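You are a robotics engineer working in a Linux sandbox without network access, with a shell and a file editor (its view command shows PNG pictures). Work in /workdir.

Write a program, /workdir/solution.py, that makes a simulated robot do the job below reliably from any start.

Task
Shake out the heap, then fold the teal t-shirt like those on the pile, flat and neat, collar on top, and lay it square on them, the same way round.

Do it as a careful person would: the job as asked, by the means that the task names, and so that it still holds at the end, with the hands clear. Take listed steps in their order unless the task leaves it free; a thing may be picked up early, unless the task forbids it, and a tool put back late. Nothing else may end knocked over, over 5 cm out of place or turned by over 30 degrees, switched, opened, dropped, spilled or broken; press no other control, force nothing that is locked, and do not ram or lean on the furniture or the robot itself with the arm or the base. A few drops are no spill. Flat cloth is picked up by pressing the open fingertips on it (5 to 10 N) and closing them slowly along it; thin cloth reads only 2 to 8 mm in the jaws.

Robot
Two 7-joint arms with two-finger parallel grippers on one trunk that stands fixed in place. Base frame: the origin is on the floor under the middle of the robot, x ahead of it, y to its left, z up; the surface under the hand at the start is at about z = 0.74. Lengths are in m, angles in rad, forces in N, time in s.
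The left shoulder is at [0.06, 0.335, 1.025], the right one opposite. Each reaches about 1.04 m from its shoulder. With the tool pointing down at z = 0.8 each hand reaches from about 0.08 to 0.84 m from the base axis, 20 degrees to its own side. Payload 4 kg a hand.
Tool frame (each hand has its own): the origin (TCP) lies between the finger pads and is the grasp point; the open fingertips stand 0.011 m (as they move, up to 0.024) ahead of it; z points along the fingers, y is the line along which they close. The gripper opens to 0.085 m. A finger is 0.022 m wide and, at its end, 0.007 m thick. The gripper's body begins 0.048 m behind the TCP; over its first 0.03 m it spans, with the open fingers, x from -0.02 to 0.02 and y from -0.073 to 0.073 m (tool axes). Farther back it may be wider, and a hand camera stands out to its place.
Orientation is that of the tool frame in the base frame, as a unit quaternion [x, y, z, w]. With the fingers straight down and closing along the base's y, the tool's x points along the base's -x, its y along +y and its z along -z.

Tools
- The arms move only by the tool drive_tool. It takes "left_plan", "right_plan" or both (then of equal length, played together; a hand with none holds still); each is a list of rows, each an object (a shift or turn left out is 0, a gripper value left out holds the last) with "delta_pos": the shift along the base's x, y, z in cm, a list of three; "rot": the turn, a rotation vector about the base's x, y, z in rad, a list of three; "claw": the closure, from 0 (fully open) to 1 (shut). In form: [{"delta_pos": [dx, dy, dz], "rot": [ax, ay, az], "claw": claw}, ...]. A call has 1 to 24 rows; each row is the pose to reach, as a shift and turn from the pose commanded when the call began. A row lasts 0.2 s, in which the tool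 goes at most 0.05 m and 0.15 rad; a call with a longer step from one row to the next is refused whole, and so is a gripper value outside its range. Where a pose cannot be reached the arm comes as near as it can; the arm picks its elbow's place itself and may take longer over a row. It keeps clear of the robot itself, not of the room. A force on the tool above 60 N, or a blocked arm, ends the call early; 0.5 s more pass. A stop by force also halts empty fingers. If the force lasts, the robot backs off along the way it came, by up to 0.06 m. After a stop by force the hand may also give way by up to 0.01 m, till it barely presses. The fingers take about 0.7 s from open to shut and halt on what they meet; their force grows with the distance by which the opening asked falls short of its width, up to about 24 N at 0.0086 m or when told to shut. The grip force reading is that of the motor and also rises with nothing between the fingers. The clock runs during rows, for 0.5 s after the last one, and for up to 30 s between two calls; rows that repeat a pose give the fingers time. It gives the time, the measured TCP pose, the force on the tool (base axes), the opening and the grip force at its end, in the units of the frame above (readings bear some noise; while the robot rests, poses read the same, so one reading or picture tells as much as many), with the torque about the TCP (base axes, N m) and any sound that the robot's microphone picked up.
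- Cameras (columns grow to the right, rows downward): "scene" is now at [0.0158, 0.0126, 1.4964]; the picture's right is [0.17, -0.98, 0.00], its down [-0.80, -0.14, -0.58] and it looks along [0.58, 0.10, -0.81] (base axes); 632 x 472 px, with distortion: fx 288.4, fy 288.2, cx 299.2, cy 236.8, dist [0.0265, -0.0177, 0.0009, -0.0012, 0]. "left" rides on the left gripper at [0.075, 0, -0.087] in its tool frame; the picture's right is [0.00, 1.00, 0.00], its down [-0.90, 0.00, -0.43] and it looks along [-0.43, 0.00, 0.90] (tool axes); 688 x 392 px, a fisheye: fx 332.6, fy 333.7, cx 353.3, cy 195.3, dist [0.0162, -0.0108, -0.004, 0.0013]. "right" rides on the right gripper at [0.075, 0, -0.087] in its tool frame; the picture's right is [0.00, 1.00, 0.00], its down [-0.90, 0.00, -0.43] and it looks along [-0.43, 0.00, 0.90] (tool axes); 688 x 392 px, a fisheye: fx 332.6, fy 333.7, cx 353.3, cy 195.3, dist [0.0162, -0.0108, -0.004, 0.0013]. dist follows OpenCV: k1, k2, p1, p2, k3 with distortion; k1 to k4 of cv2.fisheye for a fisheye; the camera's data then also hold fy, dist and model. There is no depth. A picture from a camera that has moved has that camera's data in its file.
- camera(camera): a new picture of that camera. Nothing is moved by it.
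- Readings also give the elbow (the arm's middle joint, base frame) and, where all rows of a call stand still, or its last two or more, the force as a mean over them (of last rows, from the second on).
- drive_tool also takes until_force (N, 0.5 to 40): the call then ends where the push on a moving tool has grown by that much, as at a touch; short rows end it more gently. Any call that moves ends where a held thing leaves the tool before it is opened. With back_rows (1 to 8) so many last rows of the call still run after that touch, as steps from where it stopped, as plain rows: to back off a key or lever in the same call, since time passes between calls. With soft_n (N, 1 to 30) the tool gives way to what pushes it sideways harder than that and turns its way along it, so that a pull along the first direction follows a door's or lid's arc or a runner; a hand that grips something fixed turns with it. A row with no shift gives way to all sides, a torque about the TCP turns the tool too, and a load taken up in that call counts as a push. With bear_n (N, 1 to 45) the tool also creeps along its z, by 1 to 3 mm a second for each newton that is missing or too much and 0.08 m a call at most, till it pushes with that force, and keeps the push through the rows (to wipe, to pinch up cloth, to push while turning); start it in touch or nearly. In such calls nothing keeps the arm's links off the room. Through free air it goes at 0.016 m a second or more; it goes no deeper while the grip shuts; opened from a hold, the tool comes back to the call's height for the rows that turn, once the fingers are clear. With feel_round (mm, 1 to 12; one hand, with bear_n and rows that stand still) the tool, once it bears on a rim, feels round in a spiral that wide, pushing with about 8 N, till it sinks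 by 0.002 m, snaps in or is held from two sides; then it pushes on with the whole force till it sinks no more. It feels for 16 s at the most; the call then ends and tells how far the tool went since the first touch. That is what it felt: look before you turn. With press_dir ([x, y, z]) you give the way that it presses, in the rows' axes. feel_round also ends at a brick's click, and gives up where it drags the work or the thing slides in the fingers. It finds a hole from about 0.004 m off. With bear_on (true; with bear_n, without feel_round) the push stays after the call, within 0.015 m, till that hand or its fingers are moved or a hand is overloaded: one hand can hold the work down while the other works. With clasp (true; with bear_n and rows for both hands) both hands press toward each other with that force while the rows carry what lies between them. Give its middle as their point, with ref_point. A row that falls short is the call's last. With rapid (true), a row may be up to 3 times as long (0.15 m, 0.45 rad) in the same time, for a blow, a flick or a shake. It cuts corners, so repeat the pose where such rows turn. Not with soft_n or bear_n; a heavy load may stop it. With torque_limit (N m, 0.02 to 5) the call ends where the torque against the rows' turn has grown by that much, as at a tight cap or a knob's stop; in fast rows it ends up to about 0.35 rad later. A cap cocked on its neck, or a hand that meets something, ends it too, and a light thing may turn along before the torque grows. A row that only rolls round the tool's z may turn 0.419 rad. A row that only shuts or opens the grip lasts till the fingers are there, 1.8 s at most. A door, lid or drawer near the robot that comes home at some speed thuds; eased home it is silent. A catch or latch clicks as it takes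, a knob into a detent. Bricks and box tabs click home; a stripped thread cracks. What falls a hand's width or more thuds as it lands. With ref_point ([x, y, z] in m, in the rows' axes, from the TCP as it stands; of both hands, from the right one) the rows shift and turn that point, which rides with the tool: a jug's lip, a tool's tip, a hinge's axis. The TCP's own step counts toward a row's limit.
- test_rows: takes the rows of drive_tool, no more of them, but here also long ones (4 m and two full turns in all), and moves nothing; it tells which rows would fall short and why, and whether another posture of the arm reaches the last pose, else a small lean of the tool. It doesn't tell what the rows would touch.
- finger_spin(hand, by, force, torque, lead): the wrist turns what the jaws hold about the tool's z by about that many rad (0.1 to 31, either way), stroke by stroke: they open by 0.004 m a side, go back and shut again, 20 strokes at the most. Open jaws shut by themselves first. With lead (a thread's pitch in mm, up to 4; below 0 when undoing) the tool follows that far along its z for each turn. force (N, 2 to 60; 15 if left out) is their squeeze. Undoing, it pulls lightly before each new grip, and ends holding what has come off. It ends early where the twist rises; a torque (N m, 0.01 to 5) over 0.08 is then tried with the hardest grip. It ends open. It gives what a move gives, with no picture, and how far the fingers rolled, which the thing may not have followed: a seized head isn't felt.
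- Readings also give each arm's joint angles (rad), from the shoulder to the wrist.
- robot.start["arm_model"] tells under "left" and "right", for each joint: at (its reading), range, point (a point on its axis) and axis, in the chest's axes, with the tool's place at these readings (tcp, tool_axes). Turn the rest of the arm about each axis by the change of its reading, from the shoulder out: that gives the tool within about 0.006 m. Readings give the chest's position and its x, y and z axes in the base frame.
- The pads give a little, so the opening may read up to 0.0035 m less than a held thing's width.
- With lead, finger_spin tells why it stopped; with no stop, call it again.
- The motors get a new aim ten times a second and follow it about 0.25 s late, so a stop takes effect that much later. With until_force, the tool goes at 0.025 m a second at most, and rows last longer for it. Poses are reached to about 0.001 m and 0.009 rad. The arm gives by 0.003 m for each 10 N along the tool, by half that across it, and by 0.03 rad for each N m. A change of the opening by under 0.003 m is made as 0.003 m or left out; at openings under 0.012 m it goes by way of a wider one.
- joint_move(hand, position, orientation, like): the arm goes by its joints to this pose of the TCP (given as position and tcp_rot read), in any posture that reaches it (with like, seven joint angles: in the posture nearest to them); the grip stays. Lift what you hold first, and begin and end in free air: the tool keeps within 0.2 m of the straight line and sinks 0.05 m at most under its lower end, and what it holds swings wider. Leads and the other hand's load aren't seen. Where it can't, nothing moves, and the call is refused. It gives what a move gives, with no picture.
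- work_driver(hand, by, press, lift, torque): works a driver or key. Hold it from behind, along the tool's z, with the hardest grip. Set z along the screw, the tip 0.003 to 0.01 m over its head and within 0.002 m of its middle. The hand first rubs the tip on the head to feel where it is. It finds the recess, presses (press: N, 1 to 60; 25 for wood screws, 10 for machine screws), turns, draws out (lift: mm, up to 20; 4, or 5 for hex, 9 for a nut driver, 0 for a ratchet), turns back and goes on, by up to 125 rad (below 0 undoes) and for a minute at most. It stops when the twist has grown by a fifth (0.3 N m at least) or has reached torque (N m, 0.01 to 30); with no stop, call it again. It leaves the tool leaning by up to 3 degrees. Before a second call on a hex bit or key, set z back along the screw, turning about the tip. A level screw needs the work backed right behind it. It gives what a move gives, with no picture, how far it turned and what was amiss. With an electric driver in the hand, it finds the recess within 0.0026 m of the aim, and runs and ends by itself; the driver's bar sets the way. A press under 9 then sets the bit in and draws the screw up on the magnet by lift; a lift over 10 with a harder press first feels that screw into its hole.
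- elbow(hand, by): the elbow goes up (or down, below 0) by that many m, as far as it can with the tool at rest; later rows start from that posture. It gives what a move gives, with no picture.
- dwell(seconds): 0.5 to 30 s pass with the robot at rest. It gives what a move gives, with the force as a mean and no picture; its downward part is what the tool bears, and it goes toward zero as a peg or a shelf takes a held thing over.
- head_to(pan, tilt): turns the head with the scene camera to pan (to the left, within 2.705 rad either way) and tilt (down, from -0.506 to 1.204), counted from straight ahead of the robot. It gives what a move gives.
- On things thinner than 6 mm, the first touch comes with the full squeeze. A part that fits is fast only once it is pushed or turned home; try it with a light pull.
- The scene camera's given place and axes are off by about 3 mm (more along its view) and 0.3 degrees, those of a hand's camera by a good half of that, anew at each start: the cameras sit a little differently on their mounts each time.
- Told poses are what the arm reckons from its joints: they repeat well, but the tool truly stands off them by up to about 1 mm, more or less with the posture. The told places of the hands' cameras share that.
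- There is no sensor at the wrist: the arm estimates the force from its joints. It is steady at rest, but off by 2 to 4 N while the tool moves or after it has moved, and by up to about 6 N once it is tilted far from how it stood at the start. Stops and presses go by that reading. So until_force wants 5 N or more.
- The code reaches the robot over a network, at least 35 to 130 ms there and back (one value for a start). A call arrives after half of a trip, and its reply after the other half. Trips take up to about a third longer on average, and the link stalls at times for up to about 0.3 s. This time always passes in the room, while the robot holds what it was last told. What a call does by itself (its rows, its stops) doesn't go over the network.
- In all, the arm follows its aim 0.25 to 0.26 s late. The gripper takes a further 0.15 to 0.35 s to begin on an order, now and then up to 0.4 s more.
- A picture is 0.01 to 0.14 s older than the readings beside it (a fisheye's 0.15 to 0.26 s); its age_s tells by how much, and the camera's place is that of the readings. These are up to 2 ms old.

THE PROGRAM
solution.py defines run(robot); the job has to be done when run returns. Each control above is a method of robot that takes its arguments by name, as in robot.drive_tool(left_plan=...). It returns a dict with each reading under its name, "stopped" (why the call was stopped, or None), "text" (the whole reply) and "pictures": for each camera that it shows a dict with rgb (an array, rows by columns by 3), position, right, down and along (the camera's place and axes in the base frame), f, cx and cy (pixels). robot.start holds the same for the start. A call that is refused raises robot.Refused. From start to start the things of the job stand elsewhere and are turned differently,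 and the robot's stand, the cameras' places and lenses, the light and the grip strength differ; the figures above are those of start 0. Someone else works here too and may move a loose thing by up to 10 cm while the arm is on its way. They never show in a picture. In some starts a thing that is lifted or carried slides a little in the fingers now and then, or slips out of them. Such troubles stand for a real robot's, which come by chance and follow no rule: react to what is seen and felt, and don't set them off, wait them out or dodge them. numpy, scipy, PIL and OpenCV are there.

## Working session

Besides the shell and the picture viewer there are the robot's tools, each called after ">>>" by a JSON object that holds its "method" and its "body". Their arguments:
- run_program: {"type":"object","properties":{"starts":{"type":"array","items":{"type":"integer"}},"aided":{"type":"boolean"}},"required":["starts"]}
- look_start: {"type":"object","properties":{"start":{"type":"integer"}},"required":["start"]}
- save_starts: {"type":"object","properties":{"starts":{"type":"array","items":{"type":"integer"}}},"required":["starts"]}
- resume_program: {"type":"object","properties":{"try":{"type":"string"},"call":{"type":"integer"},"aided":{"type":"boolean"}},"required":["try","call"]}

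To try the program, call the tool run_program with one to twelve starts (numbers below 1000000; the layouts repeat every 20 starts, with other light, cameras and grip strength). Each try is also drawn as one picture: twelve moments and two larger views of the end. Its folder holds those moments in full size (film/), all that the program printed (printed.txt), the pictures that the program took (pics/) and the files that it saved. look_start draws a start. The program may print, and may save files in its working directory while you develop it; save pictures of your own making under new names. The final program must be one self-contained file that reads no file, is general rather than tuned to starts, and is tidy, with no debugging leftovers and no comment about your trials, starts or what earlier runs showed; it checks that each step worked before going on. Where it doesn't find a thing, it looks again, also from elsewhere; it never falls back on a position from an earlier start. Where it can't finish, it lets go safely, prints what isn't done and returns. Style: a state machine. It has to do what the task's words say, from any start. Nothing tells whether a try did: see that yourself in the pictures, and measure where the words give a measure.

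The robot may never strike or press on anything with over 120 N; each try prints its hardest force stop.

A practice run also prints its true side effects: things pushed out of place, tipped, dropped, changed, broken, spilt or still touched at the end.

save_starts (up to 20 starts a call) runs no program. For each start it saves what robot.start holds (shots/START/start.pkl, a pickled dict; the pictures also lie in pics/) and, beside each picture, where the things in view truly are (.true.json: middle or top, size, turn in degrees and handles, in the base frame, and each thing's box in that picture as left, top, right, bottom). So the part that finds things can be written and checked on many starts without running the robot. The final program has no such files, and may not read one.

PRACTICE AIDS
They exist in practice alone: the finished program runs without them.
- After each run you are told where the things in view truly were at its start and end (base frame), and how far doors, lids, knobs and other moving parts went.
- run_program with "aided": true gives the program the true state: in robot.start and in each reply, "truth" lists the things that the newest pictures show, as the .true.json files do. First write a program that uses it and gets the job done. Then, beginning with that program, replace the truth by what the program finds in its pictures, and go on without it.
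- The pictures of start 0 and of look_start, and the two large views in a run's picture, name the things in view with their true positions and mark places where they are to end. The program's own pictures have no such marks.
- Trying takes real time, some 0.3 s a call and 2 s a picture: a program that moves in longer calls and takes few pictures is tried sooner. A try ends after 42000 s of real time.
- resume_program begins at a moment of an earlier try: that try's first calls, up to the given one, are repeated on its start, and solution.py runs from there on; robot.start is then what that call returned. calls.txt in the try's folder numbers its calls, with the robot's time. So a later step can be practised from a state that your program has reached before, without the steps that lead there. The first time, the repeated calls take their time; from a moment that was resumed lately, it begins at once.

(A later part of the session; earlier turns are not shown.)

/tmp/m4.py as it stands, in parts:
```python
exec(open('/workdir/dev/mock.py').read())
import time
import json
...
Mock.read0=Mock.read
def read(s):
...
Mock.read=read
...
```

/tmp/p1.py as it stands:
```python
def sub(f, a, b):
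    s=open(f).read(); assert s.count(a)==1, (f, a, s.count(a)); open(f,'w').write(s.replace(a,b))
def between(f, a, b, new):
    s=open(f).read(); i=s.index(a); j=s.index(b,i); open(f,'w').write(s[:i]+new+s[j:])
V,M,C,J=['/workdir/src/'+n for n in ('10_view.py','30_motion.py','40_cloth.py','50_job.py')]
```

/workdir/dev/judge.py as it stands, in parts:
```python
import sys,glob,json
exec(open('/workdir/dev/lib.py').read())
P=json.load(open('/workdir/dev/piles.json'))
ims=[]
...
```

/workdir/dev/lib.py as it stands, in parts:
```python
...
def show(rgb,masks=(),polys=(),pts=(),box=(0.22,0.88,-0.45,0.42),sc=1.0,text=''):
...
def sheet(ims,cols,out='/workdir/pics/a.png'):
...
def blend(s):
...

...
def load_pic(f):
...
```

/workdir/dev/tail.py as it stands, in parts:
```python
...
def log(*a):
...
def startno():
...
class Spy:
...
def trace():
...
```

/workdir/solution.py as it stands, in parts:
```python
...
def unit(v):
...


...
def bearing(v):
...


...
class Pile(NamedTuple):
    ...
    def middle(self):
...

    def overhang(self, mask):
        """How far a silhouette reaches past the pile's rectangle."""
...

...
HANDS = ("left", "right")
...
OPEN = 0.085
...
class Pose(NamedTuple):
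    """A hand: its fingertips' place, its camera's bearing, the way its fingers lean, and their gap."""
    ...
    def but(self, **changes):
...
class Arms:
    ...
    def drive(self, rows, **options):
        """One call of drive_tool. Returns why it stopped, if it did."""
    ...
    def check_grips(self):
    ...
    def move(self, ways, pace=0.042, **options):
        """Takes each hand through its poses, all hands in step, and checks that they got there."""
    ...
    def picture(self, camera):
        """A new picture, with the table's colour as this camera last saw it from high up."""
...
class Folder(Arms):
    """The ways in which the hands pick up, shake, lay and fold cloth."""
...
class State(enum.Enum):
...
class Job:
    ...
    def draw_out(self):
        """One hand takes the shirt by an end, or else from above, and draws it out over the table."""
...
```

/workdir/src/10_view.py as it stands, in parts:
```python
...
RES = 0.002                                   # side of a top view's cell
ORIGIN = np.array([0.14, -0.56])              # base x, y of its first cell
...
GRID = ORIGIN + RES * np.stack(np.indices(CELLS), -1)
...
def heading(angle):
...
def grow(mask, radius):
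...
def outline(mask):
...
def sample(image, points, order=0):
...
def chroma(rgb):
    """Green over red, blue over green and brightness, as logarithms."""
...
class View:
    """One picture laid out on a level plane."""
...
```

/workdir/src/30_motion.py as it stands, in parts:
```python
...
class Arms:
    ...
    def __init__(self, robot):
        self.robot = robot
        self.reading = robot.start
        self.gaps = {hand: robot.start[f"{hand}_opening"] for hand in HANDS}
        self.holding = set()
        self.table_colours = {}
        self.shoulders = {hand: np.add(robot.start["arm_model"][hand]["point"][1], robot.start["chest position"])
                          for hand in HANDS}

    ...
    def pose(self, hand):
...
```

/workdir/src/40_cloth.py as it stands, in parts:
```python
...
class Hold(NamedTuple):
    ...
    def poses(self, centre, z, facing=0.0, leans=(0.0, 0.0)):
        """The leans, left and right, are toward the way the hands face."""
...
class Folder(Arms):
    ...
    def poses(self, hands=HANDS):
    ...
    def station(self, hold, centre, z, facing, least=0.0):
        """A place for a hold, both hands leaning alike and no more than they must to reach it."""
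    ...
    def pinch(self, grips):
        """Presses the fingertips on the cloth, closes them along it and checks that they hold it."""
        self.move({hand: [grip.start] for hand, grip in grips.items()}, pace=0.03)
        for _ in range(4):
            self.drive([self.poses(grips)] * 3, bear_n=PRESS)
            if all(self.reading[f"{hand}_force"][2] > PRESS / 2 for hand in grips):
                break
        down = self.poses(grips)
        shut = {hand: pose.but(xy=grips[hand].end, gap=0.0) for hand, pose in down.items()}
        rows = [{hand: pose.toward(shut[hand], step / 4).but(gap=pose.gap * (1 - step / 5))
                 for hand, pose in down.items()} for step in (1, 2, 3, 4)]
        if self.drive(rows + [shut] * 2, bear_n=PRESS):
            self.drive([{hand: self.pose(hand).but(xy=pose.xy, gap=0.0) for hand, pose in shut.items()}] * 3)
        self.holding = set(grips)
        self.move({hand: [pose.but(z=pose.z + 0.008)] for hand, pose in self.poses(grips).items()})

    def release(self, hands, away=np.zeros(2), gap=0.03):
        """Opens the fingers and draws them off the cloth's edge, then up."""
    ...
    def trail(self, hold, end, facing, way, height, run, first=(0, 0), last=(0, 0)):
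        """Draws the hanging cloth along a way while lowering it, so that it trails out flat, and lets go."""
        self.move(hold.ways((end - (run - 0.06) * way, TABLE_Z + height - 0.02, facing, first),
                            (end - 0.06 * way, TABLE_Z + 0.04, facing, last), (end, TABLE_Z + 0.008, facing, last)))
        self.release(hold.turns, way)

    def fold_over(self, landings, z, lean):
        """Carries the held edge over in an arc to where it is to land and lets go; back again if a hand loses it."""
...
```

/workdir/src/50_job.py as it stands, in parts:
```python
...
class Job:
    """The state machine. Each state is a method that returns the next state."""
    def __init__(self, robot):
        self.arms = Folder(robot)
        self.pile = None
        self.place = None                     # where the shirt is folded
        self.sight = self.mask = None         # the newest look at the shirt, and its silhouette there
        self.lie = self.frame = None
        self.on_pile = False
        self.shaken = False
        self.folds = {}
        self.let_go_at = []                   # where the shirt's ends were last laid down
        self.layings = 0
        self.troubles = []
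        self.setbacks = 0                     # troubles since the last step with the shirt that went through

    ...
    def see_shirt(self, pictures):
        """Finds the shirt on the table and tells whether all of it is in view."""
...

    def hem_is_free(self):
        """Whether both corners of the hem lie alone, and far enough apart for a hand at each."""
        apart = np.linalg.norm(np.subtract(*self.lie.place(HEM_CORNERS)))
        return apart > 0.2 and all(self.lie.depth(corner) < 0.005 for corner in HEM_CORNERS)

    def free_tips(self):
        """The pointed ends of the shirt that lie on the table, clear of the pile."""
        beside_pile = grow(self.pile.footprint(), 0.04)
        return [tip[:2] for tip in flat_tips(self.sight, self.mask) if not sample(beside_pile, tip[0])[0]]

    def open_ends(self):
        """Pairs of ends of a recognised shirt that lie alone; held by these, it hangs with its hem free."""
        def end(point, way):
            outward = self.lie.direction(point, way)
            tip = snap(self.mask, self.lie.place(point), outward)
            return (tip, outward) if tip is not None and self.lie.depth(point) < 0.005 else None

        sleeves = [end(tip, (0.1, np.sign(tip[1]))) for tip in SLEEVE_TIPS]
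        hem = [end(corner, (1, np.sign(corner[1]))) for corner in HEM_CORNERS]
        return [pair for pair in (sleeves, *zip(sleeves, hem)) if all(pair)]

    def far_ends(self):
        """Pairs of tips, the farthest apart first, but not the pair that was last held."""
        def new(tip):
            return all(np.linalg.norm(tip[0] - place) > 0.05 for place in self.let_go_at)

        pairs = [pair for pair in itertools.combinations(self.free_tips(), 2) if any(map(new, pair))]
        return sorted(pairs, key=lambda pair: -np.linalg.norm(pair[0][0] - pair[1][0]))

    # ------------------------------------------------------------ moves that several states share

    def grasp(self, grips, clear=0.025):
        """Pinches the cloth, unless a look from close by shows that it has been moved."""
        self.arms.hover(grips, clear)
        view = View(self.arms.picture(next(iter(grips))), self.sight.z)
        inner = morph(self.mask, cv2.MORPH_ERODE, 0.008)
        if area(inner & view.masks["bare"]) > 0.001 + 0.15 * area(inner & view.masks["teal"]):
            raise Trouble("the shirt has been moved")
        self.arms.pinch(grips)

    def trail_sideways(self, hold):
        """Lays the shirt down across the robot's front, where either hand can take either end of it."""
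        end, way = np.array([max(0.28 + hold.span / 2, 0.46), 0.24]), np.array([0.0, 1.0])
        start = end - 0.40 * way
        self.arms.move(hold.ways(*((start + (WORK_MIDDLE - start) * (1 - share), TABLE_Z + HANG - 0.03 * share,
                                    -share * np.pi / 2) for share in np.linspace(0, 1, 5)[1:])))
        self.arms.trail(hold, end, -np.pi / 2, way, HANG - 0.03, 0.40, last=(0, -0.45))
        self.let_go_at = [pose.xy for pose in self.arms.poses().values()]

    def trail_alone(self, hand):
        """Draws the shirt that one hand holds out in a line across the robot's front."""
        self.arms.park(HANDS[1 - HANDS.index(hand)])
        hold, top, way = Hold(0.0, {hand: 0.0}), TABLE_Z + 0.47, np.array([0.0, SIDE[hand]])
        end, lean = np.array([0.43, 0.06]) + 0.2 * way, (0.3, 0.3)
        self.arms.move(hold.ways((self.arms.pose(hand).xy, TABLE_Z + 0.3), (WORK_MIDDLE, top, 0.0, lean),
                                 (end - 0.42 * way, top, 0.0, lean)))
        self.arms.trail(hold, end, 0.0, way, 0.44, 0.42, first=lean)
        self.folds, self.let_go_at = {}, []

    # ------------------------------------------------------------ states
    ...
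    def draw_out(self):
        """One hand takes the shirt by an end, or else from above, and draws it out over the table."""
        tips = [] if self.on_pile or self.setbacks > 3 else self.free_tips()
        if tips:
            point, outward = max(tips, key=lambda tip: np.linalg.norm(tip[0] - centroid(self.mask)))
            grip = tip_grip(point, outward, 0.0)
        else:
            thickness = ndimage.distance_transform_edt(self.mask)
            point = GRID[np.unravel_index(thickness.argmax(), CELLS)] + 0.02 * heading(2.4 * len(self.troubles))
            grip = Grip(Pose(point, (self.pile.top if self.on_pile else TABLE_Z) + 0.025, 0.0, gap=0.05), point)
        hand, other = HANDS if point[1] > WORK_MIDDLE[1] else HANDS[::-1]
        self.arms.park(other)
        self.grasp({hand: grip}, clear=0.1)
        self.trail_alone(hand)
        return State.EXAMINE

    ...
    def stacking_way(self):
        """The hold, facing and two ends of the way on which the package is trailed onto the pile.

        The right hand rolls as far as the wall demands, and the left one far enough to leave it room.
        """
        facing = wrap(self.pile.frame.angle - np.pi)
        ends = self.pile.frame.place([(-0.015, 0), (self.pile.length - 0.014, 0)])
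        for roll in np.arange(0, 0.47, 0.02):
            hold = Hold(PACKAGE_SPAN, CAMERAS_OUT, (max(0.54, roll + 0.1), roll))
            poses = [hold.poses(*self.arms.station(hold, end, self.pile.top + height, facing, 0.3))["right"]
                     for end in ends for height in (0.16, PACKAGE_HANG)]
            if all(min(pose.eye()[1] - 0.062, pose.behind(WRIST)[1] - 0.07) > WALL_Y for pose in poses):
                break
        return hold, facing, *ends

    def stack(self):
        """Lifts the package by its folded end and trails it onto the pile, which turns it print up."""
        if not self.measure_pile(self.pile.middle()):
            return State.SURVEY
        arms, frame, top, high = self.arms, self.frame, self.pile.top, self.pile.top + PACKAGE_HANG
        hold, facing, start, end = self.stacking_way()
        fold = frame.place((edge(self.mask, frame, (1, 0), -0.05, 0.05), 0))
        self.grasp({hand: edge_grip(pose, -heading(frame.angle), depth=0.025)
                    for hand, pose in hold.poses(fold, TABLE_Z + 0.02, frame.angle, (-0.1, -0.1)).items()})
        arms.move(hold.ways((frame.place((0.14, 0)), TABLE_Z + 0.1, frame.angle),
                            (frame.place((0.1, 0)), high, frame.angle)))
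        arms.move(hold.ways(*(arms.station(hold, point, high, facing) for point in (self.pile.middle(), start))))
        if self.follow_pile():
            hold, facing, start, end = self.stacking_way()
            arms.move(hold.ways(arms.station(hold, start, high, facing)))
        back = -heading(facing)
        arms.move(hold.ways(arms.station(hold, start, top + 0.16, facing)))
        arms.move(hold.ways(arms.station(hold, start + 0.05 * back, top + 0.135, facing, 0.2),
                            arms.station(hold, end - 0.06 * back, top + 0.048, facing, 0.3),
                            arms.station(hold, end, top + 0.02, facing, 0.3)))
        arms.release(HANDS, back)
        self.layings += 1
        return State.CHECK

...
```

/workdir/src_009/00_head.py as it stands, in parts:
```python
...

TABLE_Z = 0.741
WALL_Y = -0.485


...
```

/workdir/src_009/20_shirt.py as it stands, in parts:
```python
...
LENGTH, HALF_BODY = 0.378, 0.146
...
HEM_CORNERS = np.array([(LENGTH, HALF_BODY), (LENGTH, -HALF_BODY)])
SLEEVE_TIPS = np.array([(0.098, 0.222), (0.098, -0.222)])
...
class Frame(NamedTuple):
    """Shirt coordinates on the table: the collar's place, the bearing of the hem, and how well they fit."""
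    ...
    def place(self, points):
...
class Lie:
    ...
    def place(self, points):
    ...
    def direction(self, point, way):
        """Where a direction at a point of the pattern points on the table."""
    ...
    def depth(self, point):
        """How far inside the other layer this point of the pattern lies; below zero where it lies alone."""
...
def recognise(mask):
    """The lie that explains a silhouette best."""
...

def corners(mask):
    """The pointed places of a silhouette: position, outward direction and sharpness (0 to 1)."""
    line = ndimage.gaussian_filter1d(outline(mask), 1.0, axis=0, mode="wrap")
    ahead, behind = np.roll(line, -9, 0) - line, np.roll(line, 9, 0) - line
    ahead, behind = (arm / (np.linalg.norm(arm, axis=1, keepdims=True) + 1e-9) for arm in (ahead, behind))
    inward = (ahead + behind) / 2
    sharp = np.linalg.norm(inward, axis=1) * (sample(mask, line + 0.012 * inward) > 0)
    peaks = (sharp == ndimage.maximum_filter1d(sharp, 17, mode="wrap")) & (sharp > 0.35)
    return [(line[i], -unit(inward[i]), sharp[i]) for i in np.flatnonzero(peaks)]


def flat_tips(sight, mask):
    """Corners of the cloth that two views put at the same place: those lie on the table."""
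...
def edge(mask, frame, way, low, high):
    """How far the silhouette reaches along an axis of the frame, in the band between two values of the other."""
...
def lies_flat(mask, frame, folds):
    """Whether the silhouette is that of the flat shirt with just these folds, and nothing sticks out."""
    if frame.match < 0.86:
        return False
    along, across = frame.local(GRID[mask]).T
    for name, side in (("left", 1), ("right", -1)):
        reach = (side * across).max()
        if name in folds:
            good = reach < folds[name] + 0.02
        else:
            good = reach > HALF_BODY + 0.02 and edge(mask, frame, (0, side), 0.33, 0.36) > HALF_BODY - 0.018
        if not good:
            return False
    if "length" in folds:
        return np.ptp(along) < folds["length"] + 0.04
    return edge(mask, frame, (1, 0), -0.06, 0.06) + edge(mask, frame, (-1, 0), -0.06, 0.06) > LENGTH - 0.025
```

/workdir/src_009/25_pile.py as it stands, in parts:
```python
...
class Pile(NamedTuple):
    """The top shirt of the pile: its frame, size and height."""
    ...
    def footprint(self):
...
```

View /workdir/pics/a.png

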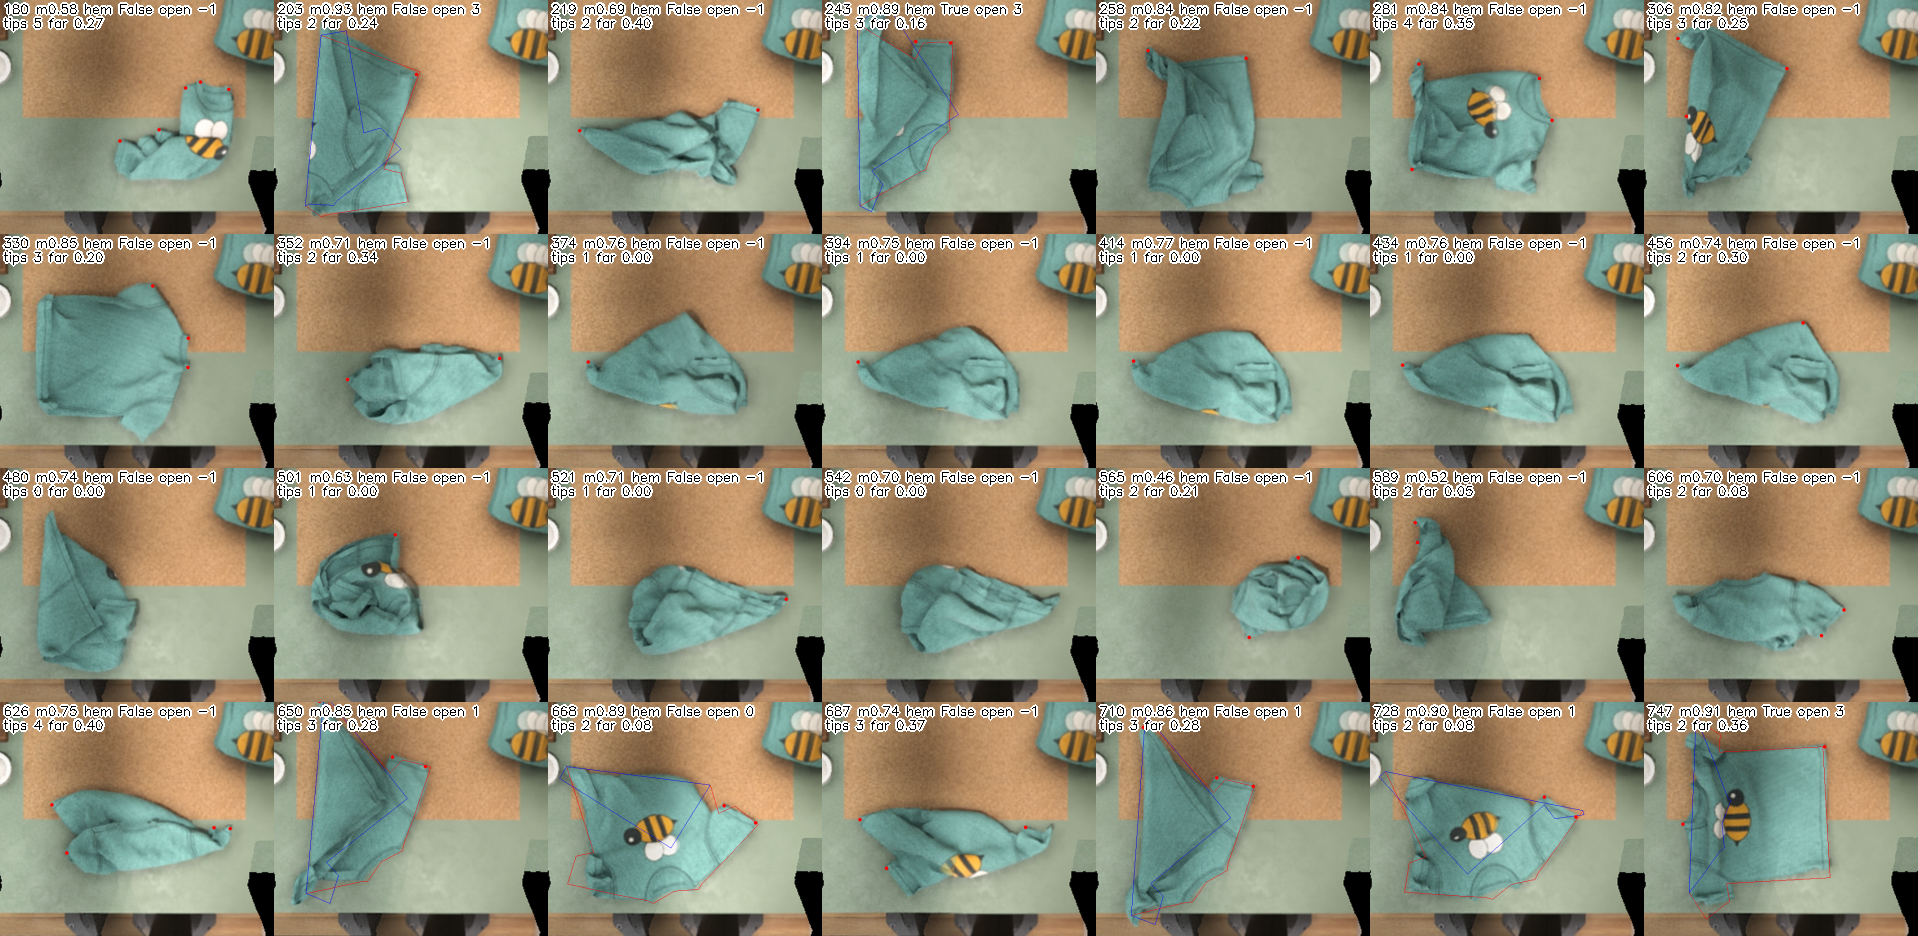

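```bash
cd /workdir && cp -r src src_014 && python - <<'E'
exec(open('/tmp/p1.py').read())
S='/workdir/src/20_shirt.py'
sub(S,'''def corners(mask):
    """The pointed places of a silhouette: position, outward direction and sharpness (0 to 1)."""
    line = ndimage.gaussian_filter1d(outline(mask), 1.0, axis=0, mode="wrap")
    ahead, behind = np.roll(line, -9, 0) - line, np.roll(line, 9, 0) - line
''','''def corners(mask, cells=9):
    """The places where a silhouette is pointed over so many cells: position, outward direction, sharpness (0 to 1)."""
    line = ndimage.gaussian_filter1d(outline(mask), 1.0, axis=0, mode="wrap")
    ahead, behind = np.roll(line, -cells, 0) - line, np.roll(line, cells, 0) - line
''')
sub(S,'maximum_filter1d(sharp, 17, mode="wrap")','maximum_filter1d(sharp, 2 * cells - 1, mode="wrap")')
E
cat > /tmp/r8.py <<'E'
import sys,glob,json
exec(open('/workdir/dev/lib.py').read())
P=json.load(open('/workdir/dev/piles.json'))
r='014_start211'
x,y,a=P['11']; pile=Pile(Frame(np.array([x,y])+0.094*heading(a),a+np.pi),0.168,0.188,0.781)
fs=sorted(glob.glob(f'/workdir/runs/{r}/pics/*.png')); N=[int(f.split('/')[-1].split('_')[0]) for f in fs]
looks=[180,203,219,243,258,281,306,330,352,374,434,480,501,521,565,589,606,626,650,668,687,710,728,747]
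ims=[]
for n in looks:
    job=Job.__new__(Job); job.pile=pile; job.folds={}
    pics=[load_pic(fs[N.index(n)]),load_pic(fs[N.index(n+1)])]
    job.see_shirt(pics)
    c=corners(job.mask,int(sys.argv[1]))
    ims.append(show(blend(job.sight),masks=[job.mask],polys=[np.array([p,p+0.03*o]) for p,o,_ in c],pts=[t[0] for t in c],box=(0.18,0.78,-0.22,0.36),sc=0.41,text=str(n)))
sheet(ims,8)
E
python /tmp/r8.py 18
```

```text
(no output)
```

View /workdir/pics/a.png

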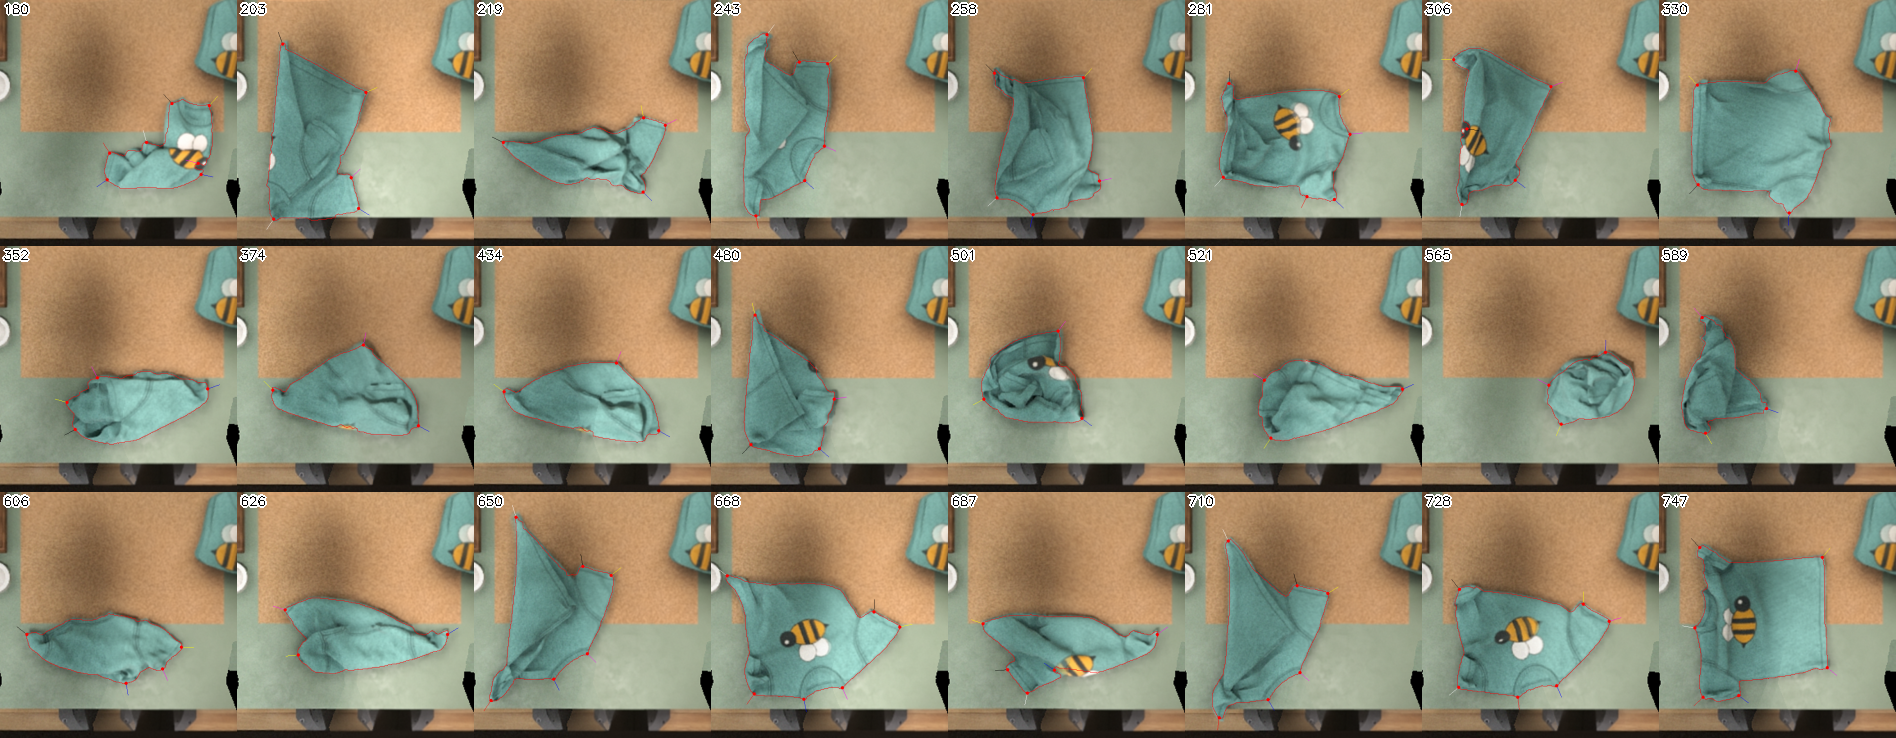

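```bash
cd /workdir && python - <<'E'
exec(open('/workdir/dev/lib.py').read())
for r in sorted(glob.glob('runs/01[34]_*')):
    fs=sorted(glob.glob(r+'/pics/*_left.png'))
    p=load_pic([f for f in fs if int(f.split('/')[-1][:3])>0][0]); v=View(p,TABLE_Z)
    g=chroma(cv2.blur(v.rgb,(3,3)))-p['table']; ok=(np.abs(g[...,0])<0.1)&(np.abs(g[...,1])<0.12)&(g[...,2]>-0.5)&v.seen
    out=[]
    for y in (-0.1,0.0,0.1,0.2,0.3):
        col=ok[:,int((y-ORIGIN[1])/RES)]; run=np.convolve(col,np.ones(8),'valid')==8
        out.append(ORIGIN[0]+RES*np.argmax(run))
    print(r[-12:],np.array(out))
E
grep -h "stretch/" runs/013_*/log.txt | cut -c1-200 | head -12
```

```text
013_start104 [0.382 0.39  0.248 0.252 0.252]
013_start106 [0.38  0.398 0.248 0.25  0.25 ]
013_start107 [0.382 0.248 0.248 0.25  0.25 ]
013_start110 [0.384 0.25  0.25  0.252 0.252]
013_start112 [0.382 0.402 0.248 0.252 0.252]
013_start119 [0.382 0.4   0.246 0.248 0.248]
013_start121 [0.382 0.39  0.248 0.25  0.25 ]
013_start122 [0.386 0.394 0.252 0.256 0.256]
013_start123 [0.382 0.398 0.25  0.254 0.254]
013_start129 [0.384 0.252 0.252 0.254 0.254]
013_start135 [0.384 0.248 0.246 0.248 0.25 ]
013_start137 [0.38  0.244 0.244 0.248 0.248]
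014_start200 [0.382 0.392 0.25  0.252 0.252]
014_start204 [0.38  0.398 0.248 0.25  0.25 ]
014_start205 [0.384 0.248 0.248 0.25  0.25 ]
014_start207 [0.38  0.406 0.25  0.252 0.252]
014_start208 [0.386 0.248 0.248 0.25  0.252]
014_start209 [0.376 0.404 0.246 0.248 0.25 ]
014_start211 [0.382 0.4   0.248 0.25  0.252]
014_start212 [0.388 0.25  0.25  0.252 0.252]
014_start213 [0.382 0.39  0.25  0.254 0.254]
014_start214 [0.382 0.25  0.25  0.252 0.252]
014_start216 [0.384 0.246 0.248 0.25  0.25 ]
014_start218 [0.384 0.248 0.248 0.25  0.25 ]
#16 stretch/drive t=52.9 L p[0.479 0.32  1.154] F[-2. -4. -1.] o0.0035 g21 ey0.30 j7 -1.5 R p[ 0.48  -0.141  1.156] F[-0.  2. -1.] o0.0045 g14 ey-0.26 j7 -1.9 real 521
#16 stretch/drive t=52.1 L p[0.48  0.324 1.155] F[-1. -4.  0.] o0.0037 g22 ey0.30 j7 -1.5 R p[ 0.479 -0.144  1.155] F[ 0.  2. -0.] o0.0037 g22 ey-0.26 j7 -1.9 real 554
#16 stretch/drive t=54.9 L p[0.48  0.319 1.155] F[-0. -3.  2.] o0.0032 g43 ey0.30 j7 -1.5 R p[ 0.479 -0.141  1.155] F[-1.  3. -1.] o0.0036 g43 ey-0.26 j7 -1.9 real 579
#17 stretch/drive t=53.2 L p[0.48  0.319 1.154] F[ 1. -3. -1.] o0.0040 g40 ey0.31 j7 -1.5 R p[ 0.48  -0.139  1.155] F[ 0.  5. -1.] o0.0037 g30 ey-0.26 j7 -1.9 real 593
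#17 stretch/drive t=62.3 L p[0.481 0.32  1.155] F[-1. -2. -0.] o0.0035 g37 ey0.31 j7 -1.5 R p[ 0.48  -0.14   1.155] F[-1.  4.  1.] o0.0031 g29 ey-0.26 j7 -1.9 real 807
#16 stretch/drive t=52.9 L p[0.48  0.325 1.154] F[ 0. -3. -1.] o0.0033 g37 ey0.30 j7 -1.4 R p[ 0.48  -0.145  1.156] F[-0.  4.  0.] o0.0039 g28 ey-0.26 j7 -1.9 real 523
#16 stretch/drive t=56.7 L p[0.48  0.325 1.155] F[ 0. -7.  0.] o0.0032 g39 ey0.30 j7 -1.5 R p[ 0.479 -0.146  1.154] F[-1.  5. -2.] o0.0035 g37 ey-0.26 j7 -1.9 real 552
#16 stretch/drive t=54.7 L p[0.48  0.323 1.154] F[-1. -4.  1.] o0.0035 g37 ey0.30 j7 -1.5 R p[ 0.479 -0.142  1.155] F[-1.  4.  1.] o0.0032 g38 ey-0.26 j7 -1.9 real 572
#16 stretch/drive t=58.7 L p[0.48  0.321 1.155] F[ 0. -2.  1.] o0.0037 g20 ey0.30 j7 -1.5 R p[ 0.48  -0.141  1.156] F[ 2.  5. -2.] o0.0044 g15 ey-0.26 j7 -1.9 real 700
#16 stretch/drive t=57.0 L p[0.48  0.32  1.154] F[-0. -4. -0.] o0.0035 g30 ey0.30 j7 -1.5 R p[ 0.48  -0.141  1.155] F[-0.  1.  1.] o0.0039 g27 ey-0.26 j7 -1.9 real 735
#16 stretch/drive t=52.3 L p[0.48  0.319 1.155] F[ 0. -1. -1.] o0.0035 g24 ey0.30 j7 -1.5 R p[ 0.48  -0.139  1.155] F[1. 2. 0.] o0.0046 g30 ey-0.26 j7 -1.9 real 556
#17 stretch/drive t=60.0 L p[0.48  0.326 1.154] F[ 0. -4. -1.] o0.0039 g21 ey0.32 j7 -1.5 R p[ 0.479 -0.146  1.155] F[-2.  4.  2.] o0.0031 g21 ey-0.27 j7 -1.9 real 607
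```

```bash
cd /workdir && python - <<'E'
exec(open('/tmp/p1.py').read())
S='/workdir/src/20_shirt.py'; H='/workdir/src/00_head.py'
sub(H,"TABLE_Z = 0.741\n","TABLE_Z = 0.741\nTABLE_EDGE_X = 0.25\n")
sub(S,"good = reach > HALF_BODY + 0.02 and edge(mask, frame, (0, side), 0.33, 0.36) > HALF_BODY - 0.018",
      "good = (reach > HALF_BODY + (0.005 if folds else 0.02)\n                    and edge(mask, frame, (0, side), 0.33, 0.36) > HALF_BODY - 0.018)")
sub(M,"        self.holding = set()\n","        self.holding = set()\n        self.let_go_at = []                   # where the ends of cloth that was trailed out lie\n")
sub(C,"        self.holding = set(grips)\n","        self.holding, self.let_go_at = set(grips), []\n")
sub(C,"        self.release(hold.turns, way)\n","        self.release(hold.turns, way)\n        self.let_go_at = [pose.xy for pose in self.poses(hold.turns).values()]\n")
sub(J,"        self.let_go_at = []                   # where the shirt's ends were last laid down\n","")
sub(J,"        self.let_go_at = [pose.xy for pose in self.arms.poses().values()]\n","")
sub(J,"        self.folds, self.let_go_at = {}, []\n","        self.folds = {}\n")
between(J,"    def hem_is_free(self):","    # ------------------------------------------------------------ moves that",'''    def free_tips(self):
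        """The pointed ends of the shirt that lie on the table, clear of the pile: position and outward direction."""
        on_table = self.mask & (GRID[..., 0] > TABLE_EDGE_X + 0.005)
        spread = (self.lie or self.arms.let_go_at) and on_table.any()
        tips = corners(on_table, 18) if spread else flat_tips(self.sight, self.mask)
        beside_pile = grow(self.pile.footprint(), 0.03)
        return [tip[:2] for tip in tips if not sample(beside_pile, tip[0])[0]]

    def just_held(self, tip):
        return any(np.linalg.norm(tip[0] - place) < 0.07 for place in self.arms.let_go_at)

    def free_end(self, point, within):
        """The tip at which this end of the pattern lies alone, or None."""
        for tip in sorted(self.free_tips(), key=lambda tip: np.linalg.norm(tip[0] - self.lie.place(point)))[:1]:
            distance = np.linalg.norm(tip[0] - self.lie.place(point))
            if (distance < within and self.lie.depth(point) < 0.005) or (distance < 0.09 and self.just_held(tip)):
                return tip
        return None

    def hem_is_free(self):
        """Whether both corners of the hem lie alone, and far enough apart for a hand at each."""
        apart = np.linalg.norm(np.subtract(*self.lie.place(HEM_CORNERS)))
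        return apart > 0.2 and all(self.lie.depth(corner) < 0.005 and self.free_end(corner, 0.04)
                                   for corner in HEM_CORNERS)

    def open_ends(self):
        """Pairs of ends of a recognised shirt that lie alone; held by these, it hangs with its hem free."""
        sleeves, hem = ([self.free_end(point, 0.06) for point in points] for points in (SLEEVE_TIPS, HEM_CORNERS))
        return [pair for pair in (sleeves, *zip(sleeves, hem)) if all(pair)]

    def far_ends(self):
        """Pairs of tips, the farthest apart first, but not the pair that was last held."""
        pairs = [pair for pair in itertools.combinations(self.free_tips(), 2) if not all(map(self.just_held, pair))]
        return sorted(pairs, key=lambda pair: -np.linalg.norm(pair[0][0] - pair[1][0]))

''')
sub(J,'''        tips = [] if self.on_pile or self.setbacks > 3 else self.free_tips()
        if tips:
''','''        tips = [] if self.on_pile or self.setbacks > 3 else self.free_tips()
        tips = [tip for tip in tips if not self.just_held(tip)]
        if tips:
''')
sub(J,"(self.pile.length - 0.014, 0)])","(self.pile.length - 0.022, 0)])")
sub(J,"end - 0.06 * back, top + 0.048, facing, 0.3)","end - 0.06 * back, top + 0.055, facing, 0.3)")
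sub(J,"arms.station(hold, end, top + 0.02, facing, 0.3)))","arms.station(hold, end, top + 0.035, facing, 0.3)))")
E
cat > /tmp/r9.py <<'E'
import sys,glob,json,types
exec(open('/workdir/dev/lib.py').read())
P=json.load(open('/workdir/dev/piles.json'))
def job_at(r,n,let=[]):
    x,y,a=P[str(int(r.split('start')[1])%20)]; pile=Pile(Frame(np.array([x,y])+0.094*heading(a),a+np.pi),0.168,0.188,0.781)
    job=Job.__new__(Job); job.pile=pile; job.folds={}; job.arms=types.SimpleNamespace(let_go_at=let)
    job.see_shirt([load_pic(f'/workdir/runs/{r}/pics/{n:03d}_left.png'),load_pic(f'/workdir/runs/{r}/pics/{n+1:03d}_right.png')])
    job.lie=recognise(job.mask); return job
if __name__=='__main__':
  for r in sorted(glob.glob('/workdir/runs/01[34]_*')):
    r=r.split('/')[-1]
    fs=sorted(glob.glob(f'/workdir/runs/{r}/pics/*.png')); N={int(f.split('/')[-1].split('_')[0]):f for f in fs}
    L=[n for n in N if n>0 and 'left' in N[n] and 'right' in N.get(n+1,'') and abs(json.load(open(N[n][:-4]+'.json'))['position'][0]-0.45)<0.006]
    a=job_at(r,L[0]); j=job_at(r,L[1]); tips=j.free_tips()
    print(r,L[:2],'heap %.2f'%a.lie.match,'lie %.2f'%j.lie.match,j.hem_is_free(),np.array([min(np.linalg.norm(t[0]-c) for t in tips) for c in j.lie.place(HEM_CORNERS)]))
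  for n in (203,243,258,281,306,330,650,668,710,728,747):
    j=job_at('014_start211',n); tips=j.free_tips()
    print(n,'lie %.2f'%j.lie.match,j.hem_is_free(),np.array([min(np.linalg.norm(t[0]-c) for t in tips) for c in j.lie.place(HEM_CORNERS)]),j.lie.place(HEM_CORNERS).ravel(),len(j.open_ends()))
E
python /tmp/r9.py
```

```text
013_start104 [18, 45] heap 0.43 lie 0.94 True [0.014 0.011]
013_start106 [17, 45] heap 0.42 lie 0.93 True [0.009 0.017]
013_start107 [18, 45] heap 0.42 lie 0.93 True [0.013 0.017]
013_start110 [17, 46] heap 0.40 lie 0.94 True [0.012 0.009]
013_start112 [18, 46] heap 0.41 lie 0.96 True [0.01  0.009]
013_start119 [17, 45] heap 0.43 lie 0.95 True [0.011 0.011]
013_start121 [18, 45] heap 0.43 lie 0.95 True [0.011 0.015]
013_start122 [18, 45] heap 0.42 lie 0.95 True [0.013 0.008]
013_start123 [46, 66] heap 0.94 lie 0.97 False [0.001 0.018]
013_start129 [17, 45] heap 0.40 lie 0.95 True [0.019 0.003]
013_start135 [17, 45] heap 0.42 lie 0.92 True [0.009 0.016]
013_start137 [18, 46] heap 0.41 lie 0.95 True [0.014 0.008]
014_start200 [17, 46] heap 0.42 lie 0.96 True [0.013 0.005]
014_start204 [44, 64] heap 0.93 lie 0.95 False [0.002 0.029]
014_start205 [18, 45] heap 0.42 lie 0.96 True [0.01  0.006]
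014_start207 [18, 46] heap 0.42 lie 0.94 True [0.01  0.019]
014_start208 [45, 62] heap 0.95 lie 0.95 False [0.059 0.006]
014_start209 [17, 45] heap 0.40 lie 0.94 True [0.011 0.007]
014_start211 [17, 45] heap 0.41 lie 0.95 True [0.011 0.012]
014_start212 [17, 46] heap 0.43 lie 0.96 True [0.014 0.008]
014_start213 [17, 45] heap 0.41 lie 0.96 True [0.011 0.009]
014_start214 [18, 45] heap 0.41 lie 0.94 True [0.017 0.006]
014_start216 [17, 45] heap 0.42 lie 0.93 True [0.02  0.012]
014_start218 [17, 45] heap 0.42 lie 0.94 True [0.007 0.017]
203 lie 0.93 False [0.054 0.012] [0.651 0.198 0.56  0.035] 3
243 lie 0.89 False [0.051 0.017] [0.465 0.056 0.709 0.215] 3
258 lie 0.84 True [0.004 0.037] [ 0.592  0.025  0.302 -0.005] 1
281 lie 0.84 True [0.027 0.012] [ 0.552  0.265  0.55  -0.027] 0
306 lie 0.82 False [0.06  0.062] [0.281 0.124 0.278 0.131] 2
330 lie 0.85 False [0.111 0.078] [ 0.354 -0.015  0.405  0.272] 0
650 lie 0.85 False [0.081 0.021] [0.505 0.062 0.734 0.243] 1
668 lie 0.89 False [0.028 0.105] [0.55  0.334 0.395 0.086] 0
710 lie 0.86 False [0.086 0.028] [0.461 0.059 0.687 0.245] 1
728 lie 0.90 False [0.072 0.06 ] [0.552 0.338 0.336 0.142] 1
747 lie 0.91 True [0.001 0.023] [ 0.62  -0.039  0.328 -0.055] 3
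```

```bash
cd /workdir && cat > dev/x6.py <<'E'
MOST_STEPS = 52
MESS = {301: 'top', 302: 'top', 303: 'tip', 308: 'tip', 306: 'drop', 310: 'drop', 312: 'drop', 315: 'one', 313: 'one', 317: 'one', 319: 'redo', 309: 'redo'}
def side_views(job):
    arms, pile = job.arms, job.pile
    m = pile.middle()
    try:
        arms.move({'left': [Pose(np.array([0.5, 0.15]), 1.0, 0.0, gap=OPEN)]})
        arms.move({'right': [Pose(np.array([0.36, -0.3]), pile.top + 0.18, 0.0, gap=OPEN)]})
        d = unit((0.3, -1))
        p = Pose(m - 0.15 * d, pile.top + 0.04, bearing(d), d * 1.05, OPEN)
        arms.move({'left': [p.but(z=p.z + 0.1, lean=p.lean / 2), p]}); arms.picture('left')
    except Trouble as e:
        log('side view', e)
_snapshot = snapshot
def snapshot(job, tag):
    _snapshot(job, tag)
    if job.sight is not None: pickle.dump(job.arms.let_go_at, open('g%02d.pkl' % job.count, 'wb'))
_pinch = Folder.pinch
def pinch(self, grips):
    log('   grips', {h: np.round(g.end, 3).tolist() for h, g in grips.items()}); return _pinch(self, grips)
Folder.pinch = pinch
def once(cls, name, make):
    inner = getattr(cls, name)
    def outer(self, *a, **k):
        setattr(cls, name, inner); log('MESS', name); return make(inner, self, *a, **k)
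    setattr(cls, name, outer)
def let_go(arms, hands):
    arms.drive([{h: arms.pose(h).but(gap=0.04) for h in hands}] * 5); arms.check_grips()
def run(robot):
    trace(); kind = MESS.get(startno(), ['top', 'tip', 'drop', 'one', 'none'][startno() // 20 % 5]); log('mess', kind)
    job = Job(Spy(robot))
    def top(inner, job):
        job.setbacks = 4; return job.draw_out()
    if kind == 'top': once(Job, 'shake_out', top)
    if kind == 'tip': once(Job, 'shake_out', lambda inner, job: job.draw_out())
    if kind == 'drop': once(Folder, 'shake', lambda inner, arms, *a: let_go(arms, HANDS))
    if kind == 'one':
        once(Job, 'lay_out', lambda inner, job: (once(Folder, 'trail', lambda inner, arms, *a, **k: let_go(arms, [HANDS[startno() // 2 % 2]])), inner(job))[1])
    if kind == 'redo': once(Job, 'check', lambda inner, job: (inner(job), State.DRAW_OUT)[1])
    try:
        job.run()
        log('troubles', job.troubles)
        if job.layings: log('overhang', job.pile.overhang(job.mask)); side_views(job)
    except Exception:
        log(traceback.format_exc())
E
cat src/*.py dev/tail.py dev/x6.py > solution.py && python -c "import ast;ast.parse(open('solution.py').read())" && python -m pyflakes solution.py 2>/dev/null | head; cat /tmp/m6.py | head -30
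```

```text
exec(open('/tmp/m4.py').read().split('for st in T:')[0])
rng=np.random.default_rng(1)
def fresh():
    m=Mock(); j=Job(m); j.arms.go_home(); j.look_over(0.45,0.08); j.place=HANDY; m.reset()
    x,y,a=T['6']; j.pile=Pile(Frame(np.array([x,y])+0.094*heading(a),a+np.pi),0.168,0.188,0.779); return m,j
cases=[((np.array([0.489,0.121]),heading(2.0)),(np.array([0.589,-0.07]),heading(-1.3)))]
for k in range(24):
    c=np.array([rng.uniform(0.42,0.55),rng.uniform(0.0,0.2)]); d=heading(rng.uniform(-np.pi,np.pi)); L=rng.uniform(0.14,0.45)
    cases.append(((c+L/2*d,heading(bearing(d)+rng.uniform(-0.8,0.8))),(c-L/2*d,heading(bearing(-d)+rng.uniform(-0.8,0.8)))))
for p in cases:
    m,j=fresh(); j.lie=True; j.open_ends=lambda:[p]
    j.arms.stretch=lambda h,c,z,most:h._replace(span=0.42)
    try: j.shake_out(); j.look_over(0.45,0.08)
    except Trouble as e: print(e)
    m.report('%.2f %4.0f'%(np.linalg.norm(p[0][0]-p[1][0]),np.degrees(wrap(2*bearing(p[0][0]-p[1][0])-np.pi)/2)))
for hand,xy in (('left',(0.5,0.2)),('right',(0.5,0.0)),('right',(0.7,-0.3)),('right',(0.28,0.08)),('left',(0.72,0.1))):
    m,j=fresh(); j.arms.park(HANDS[1-HANDS.index(hand)]); j.grasp({hand:Grip(Pose(np.array(xy),0.77,0.0,gap=0.05),np.array(xy))},0.1); j.trail_alone(hand); j.look_over(0.45,0.08); m.report(hand+str(xy))
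```

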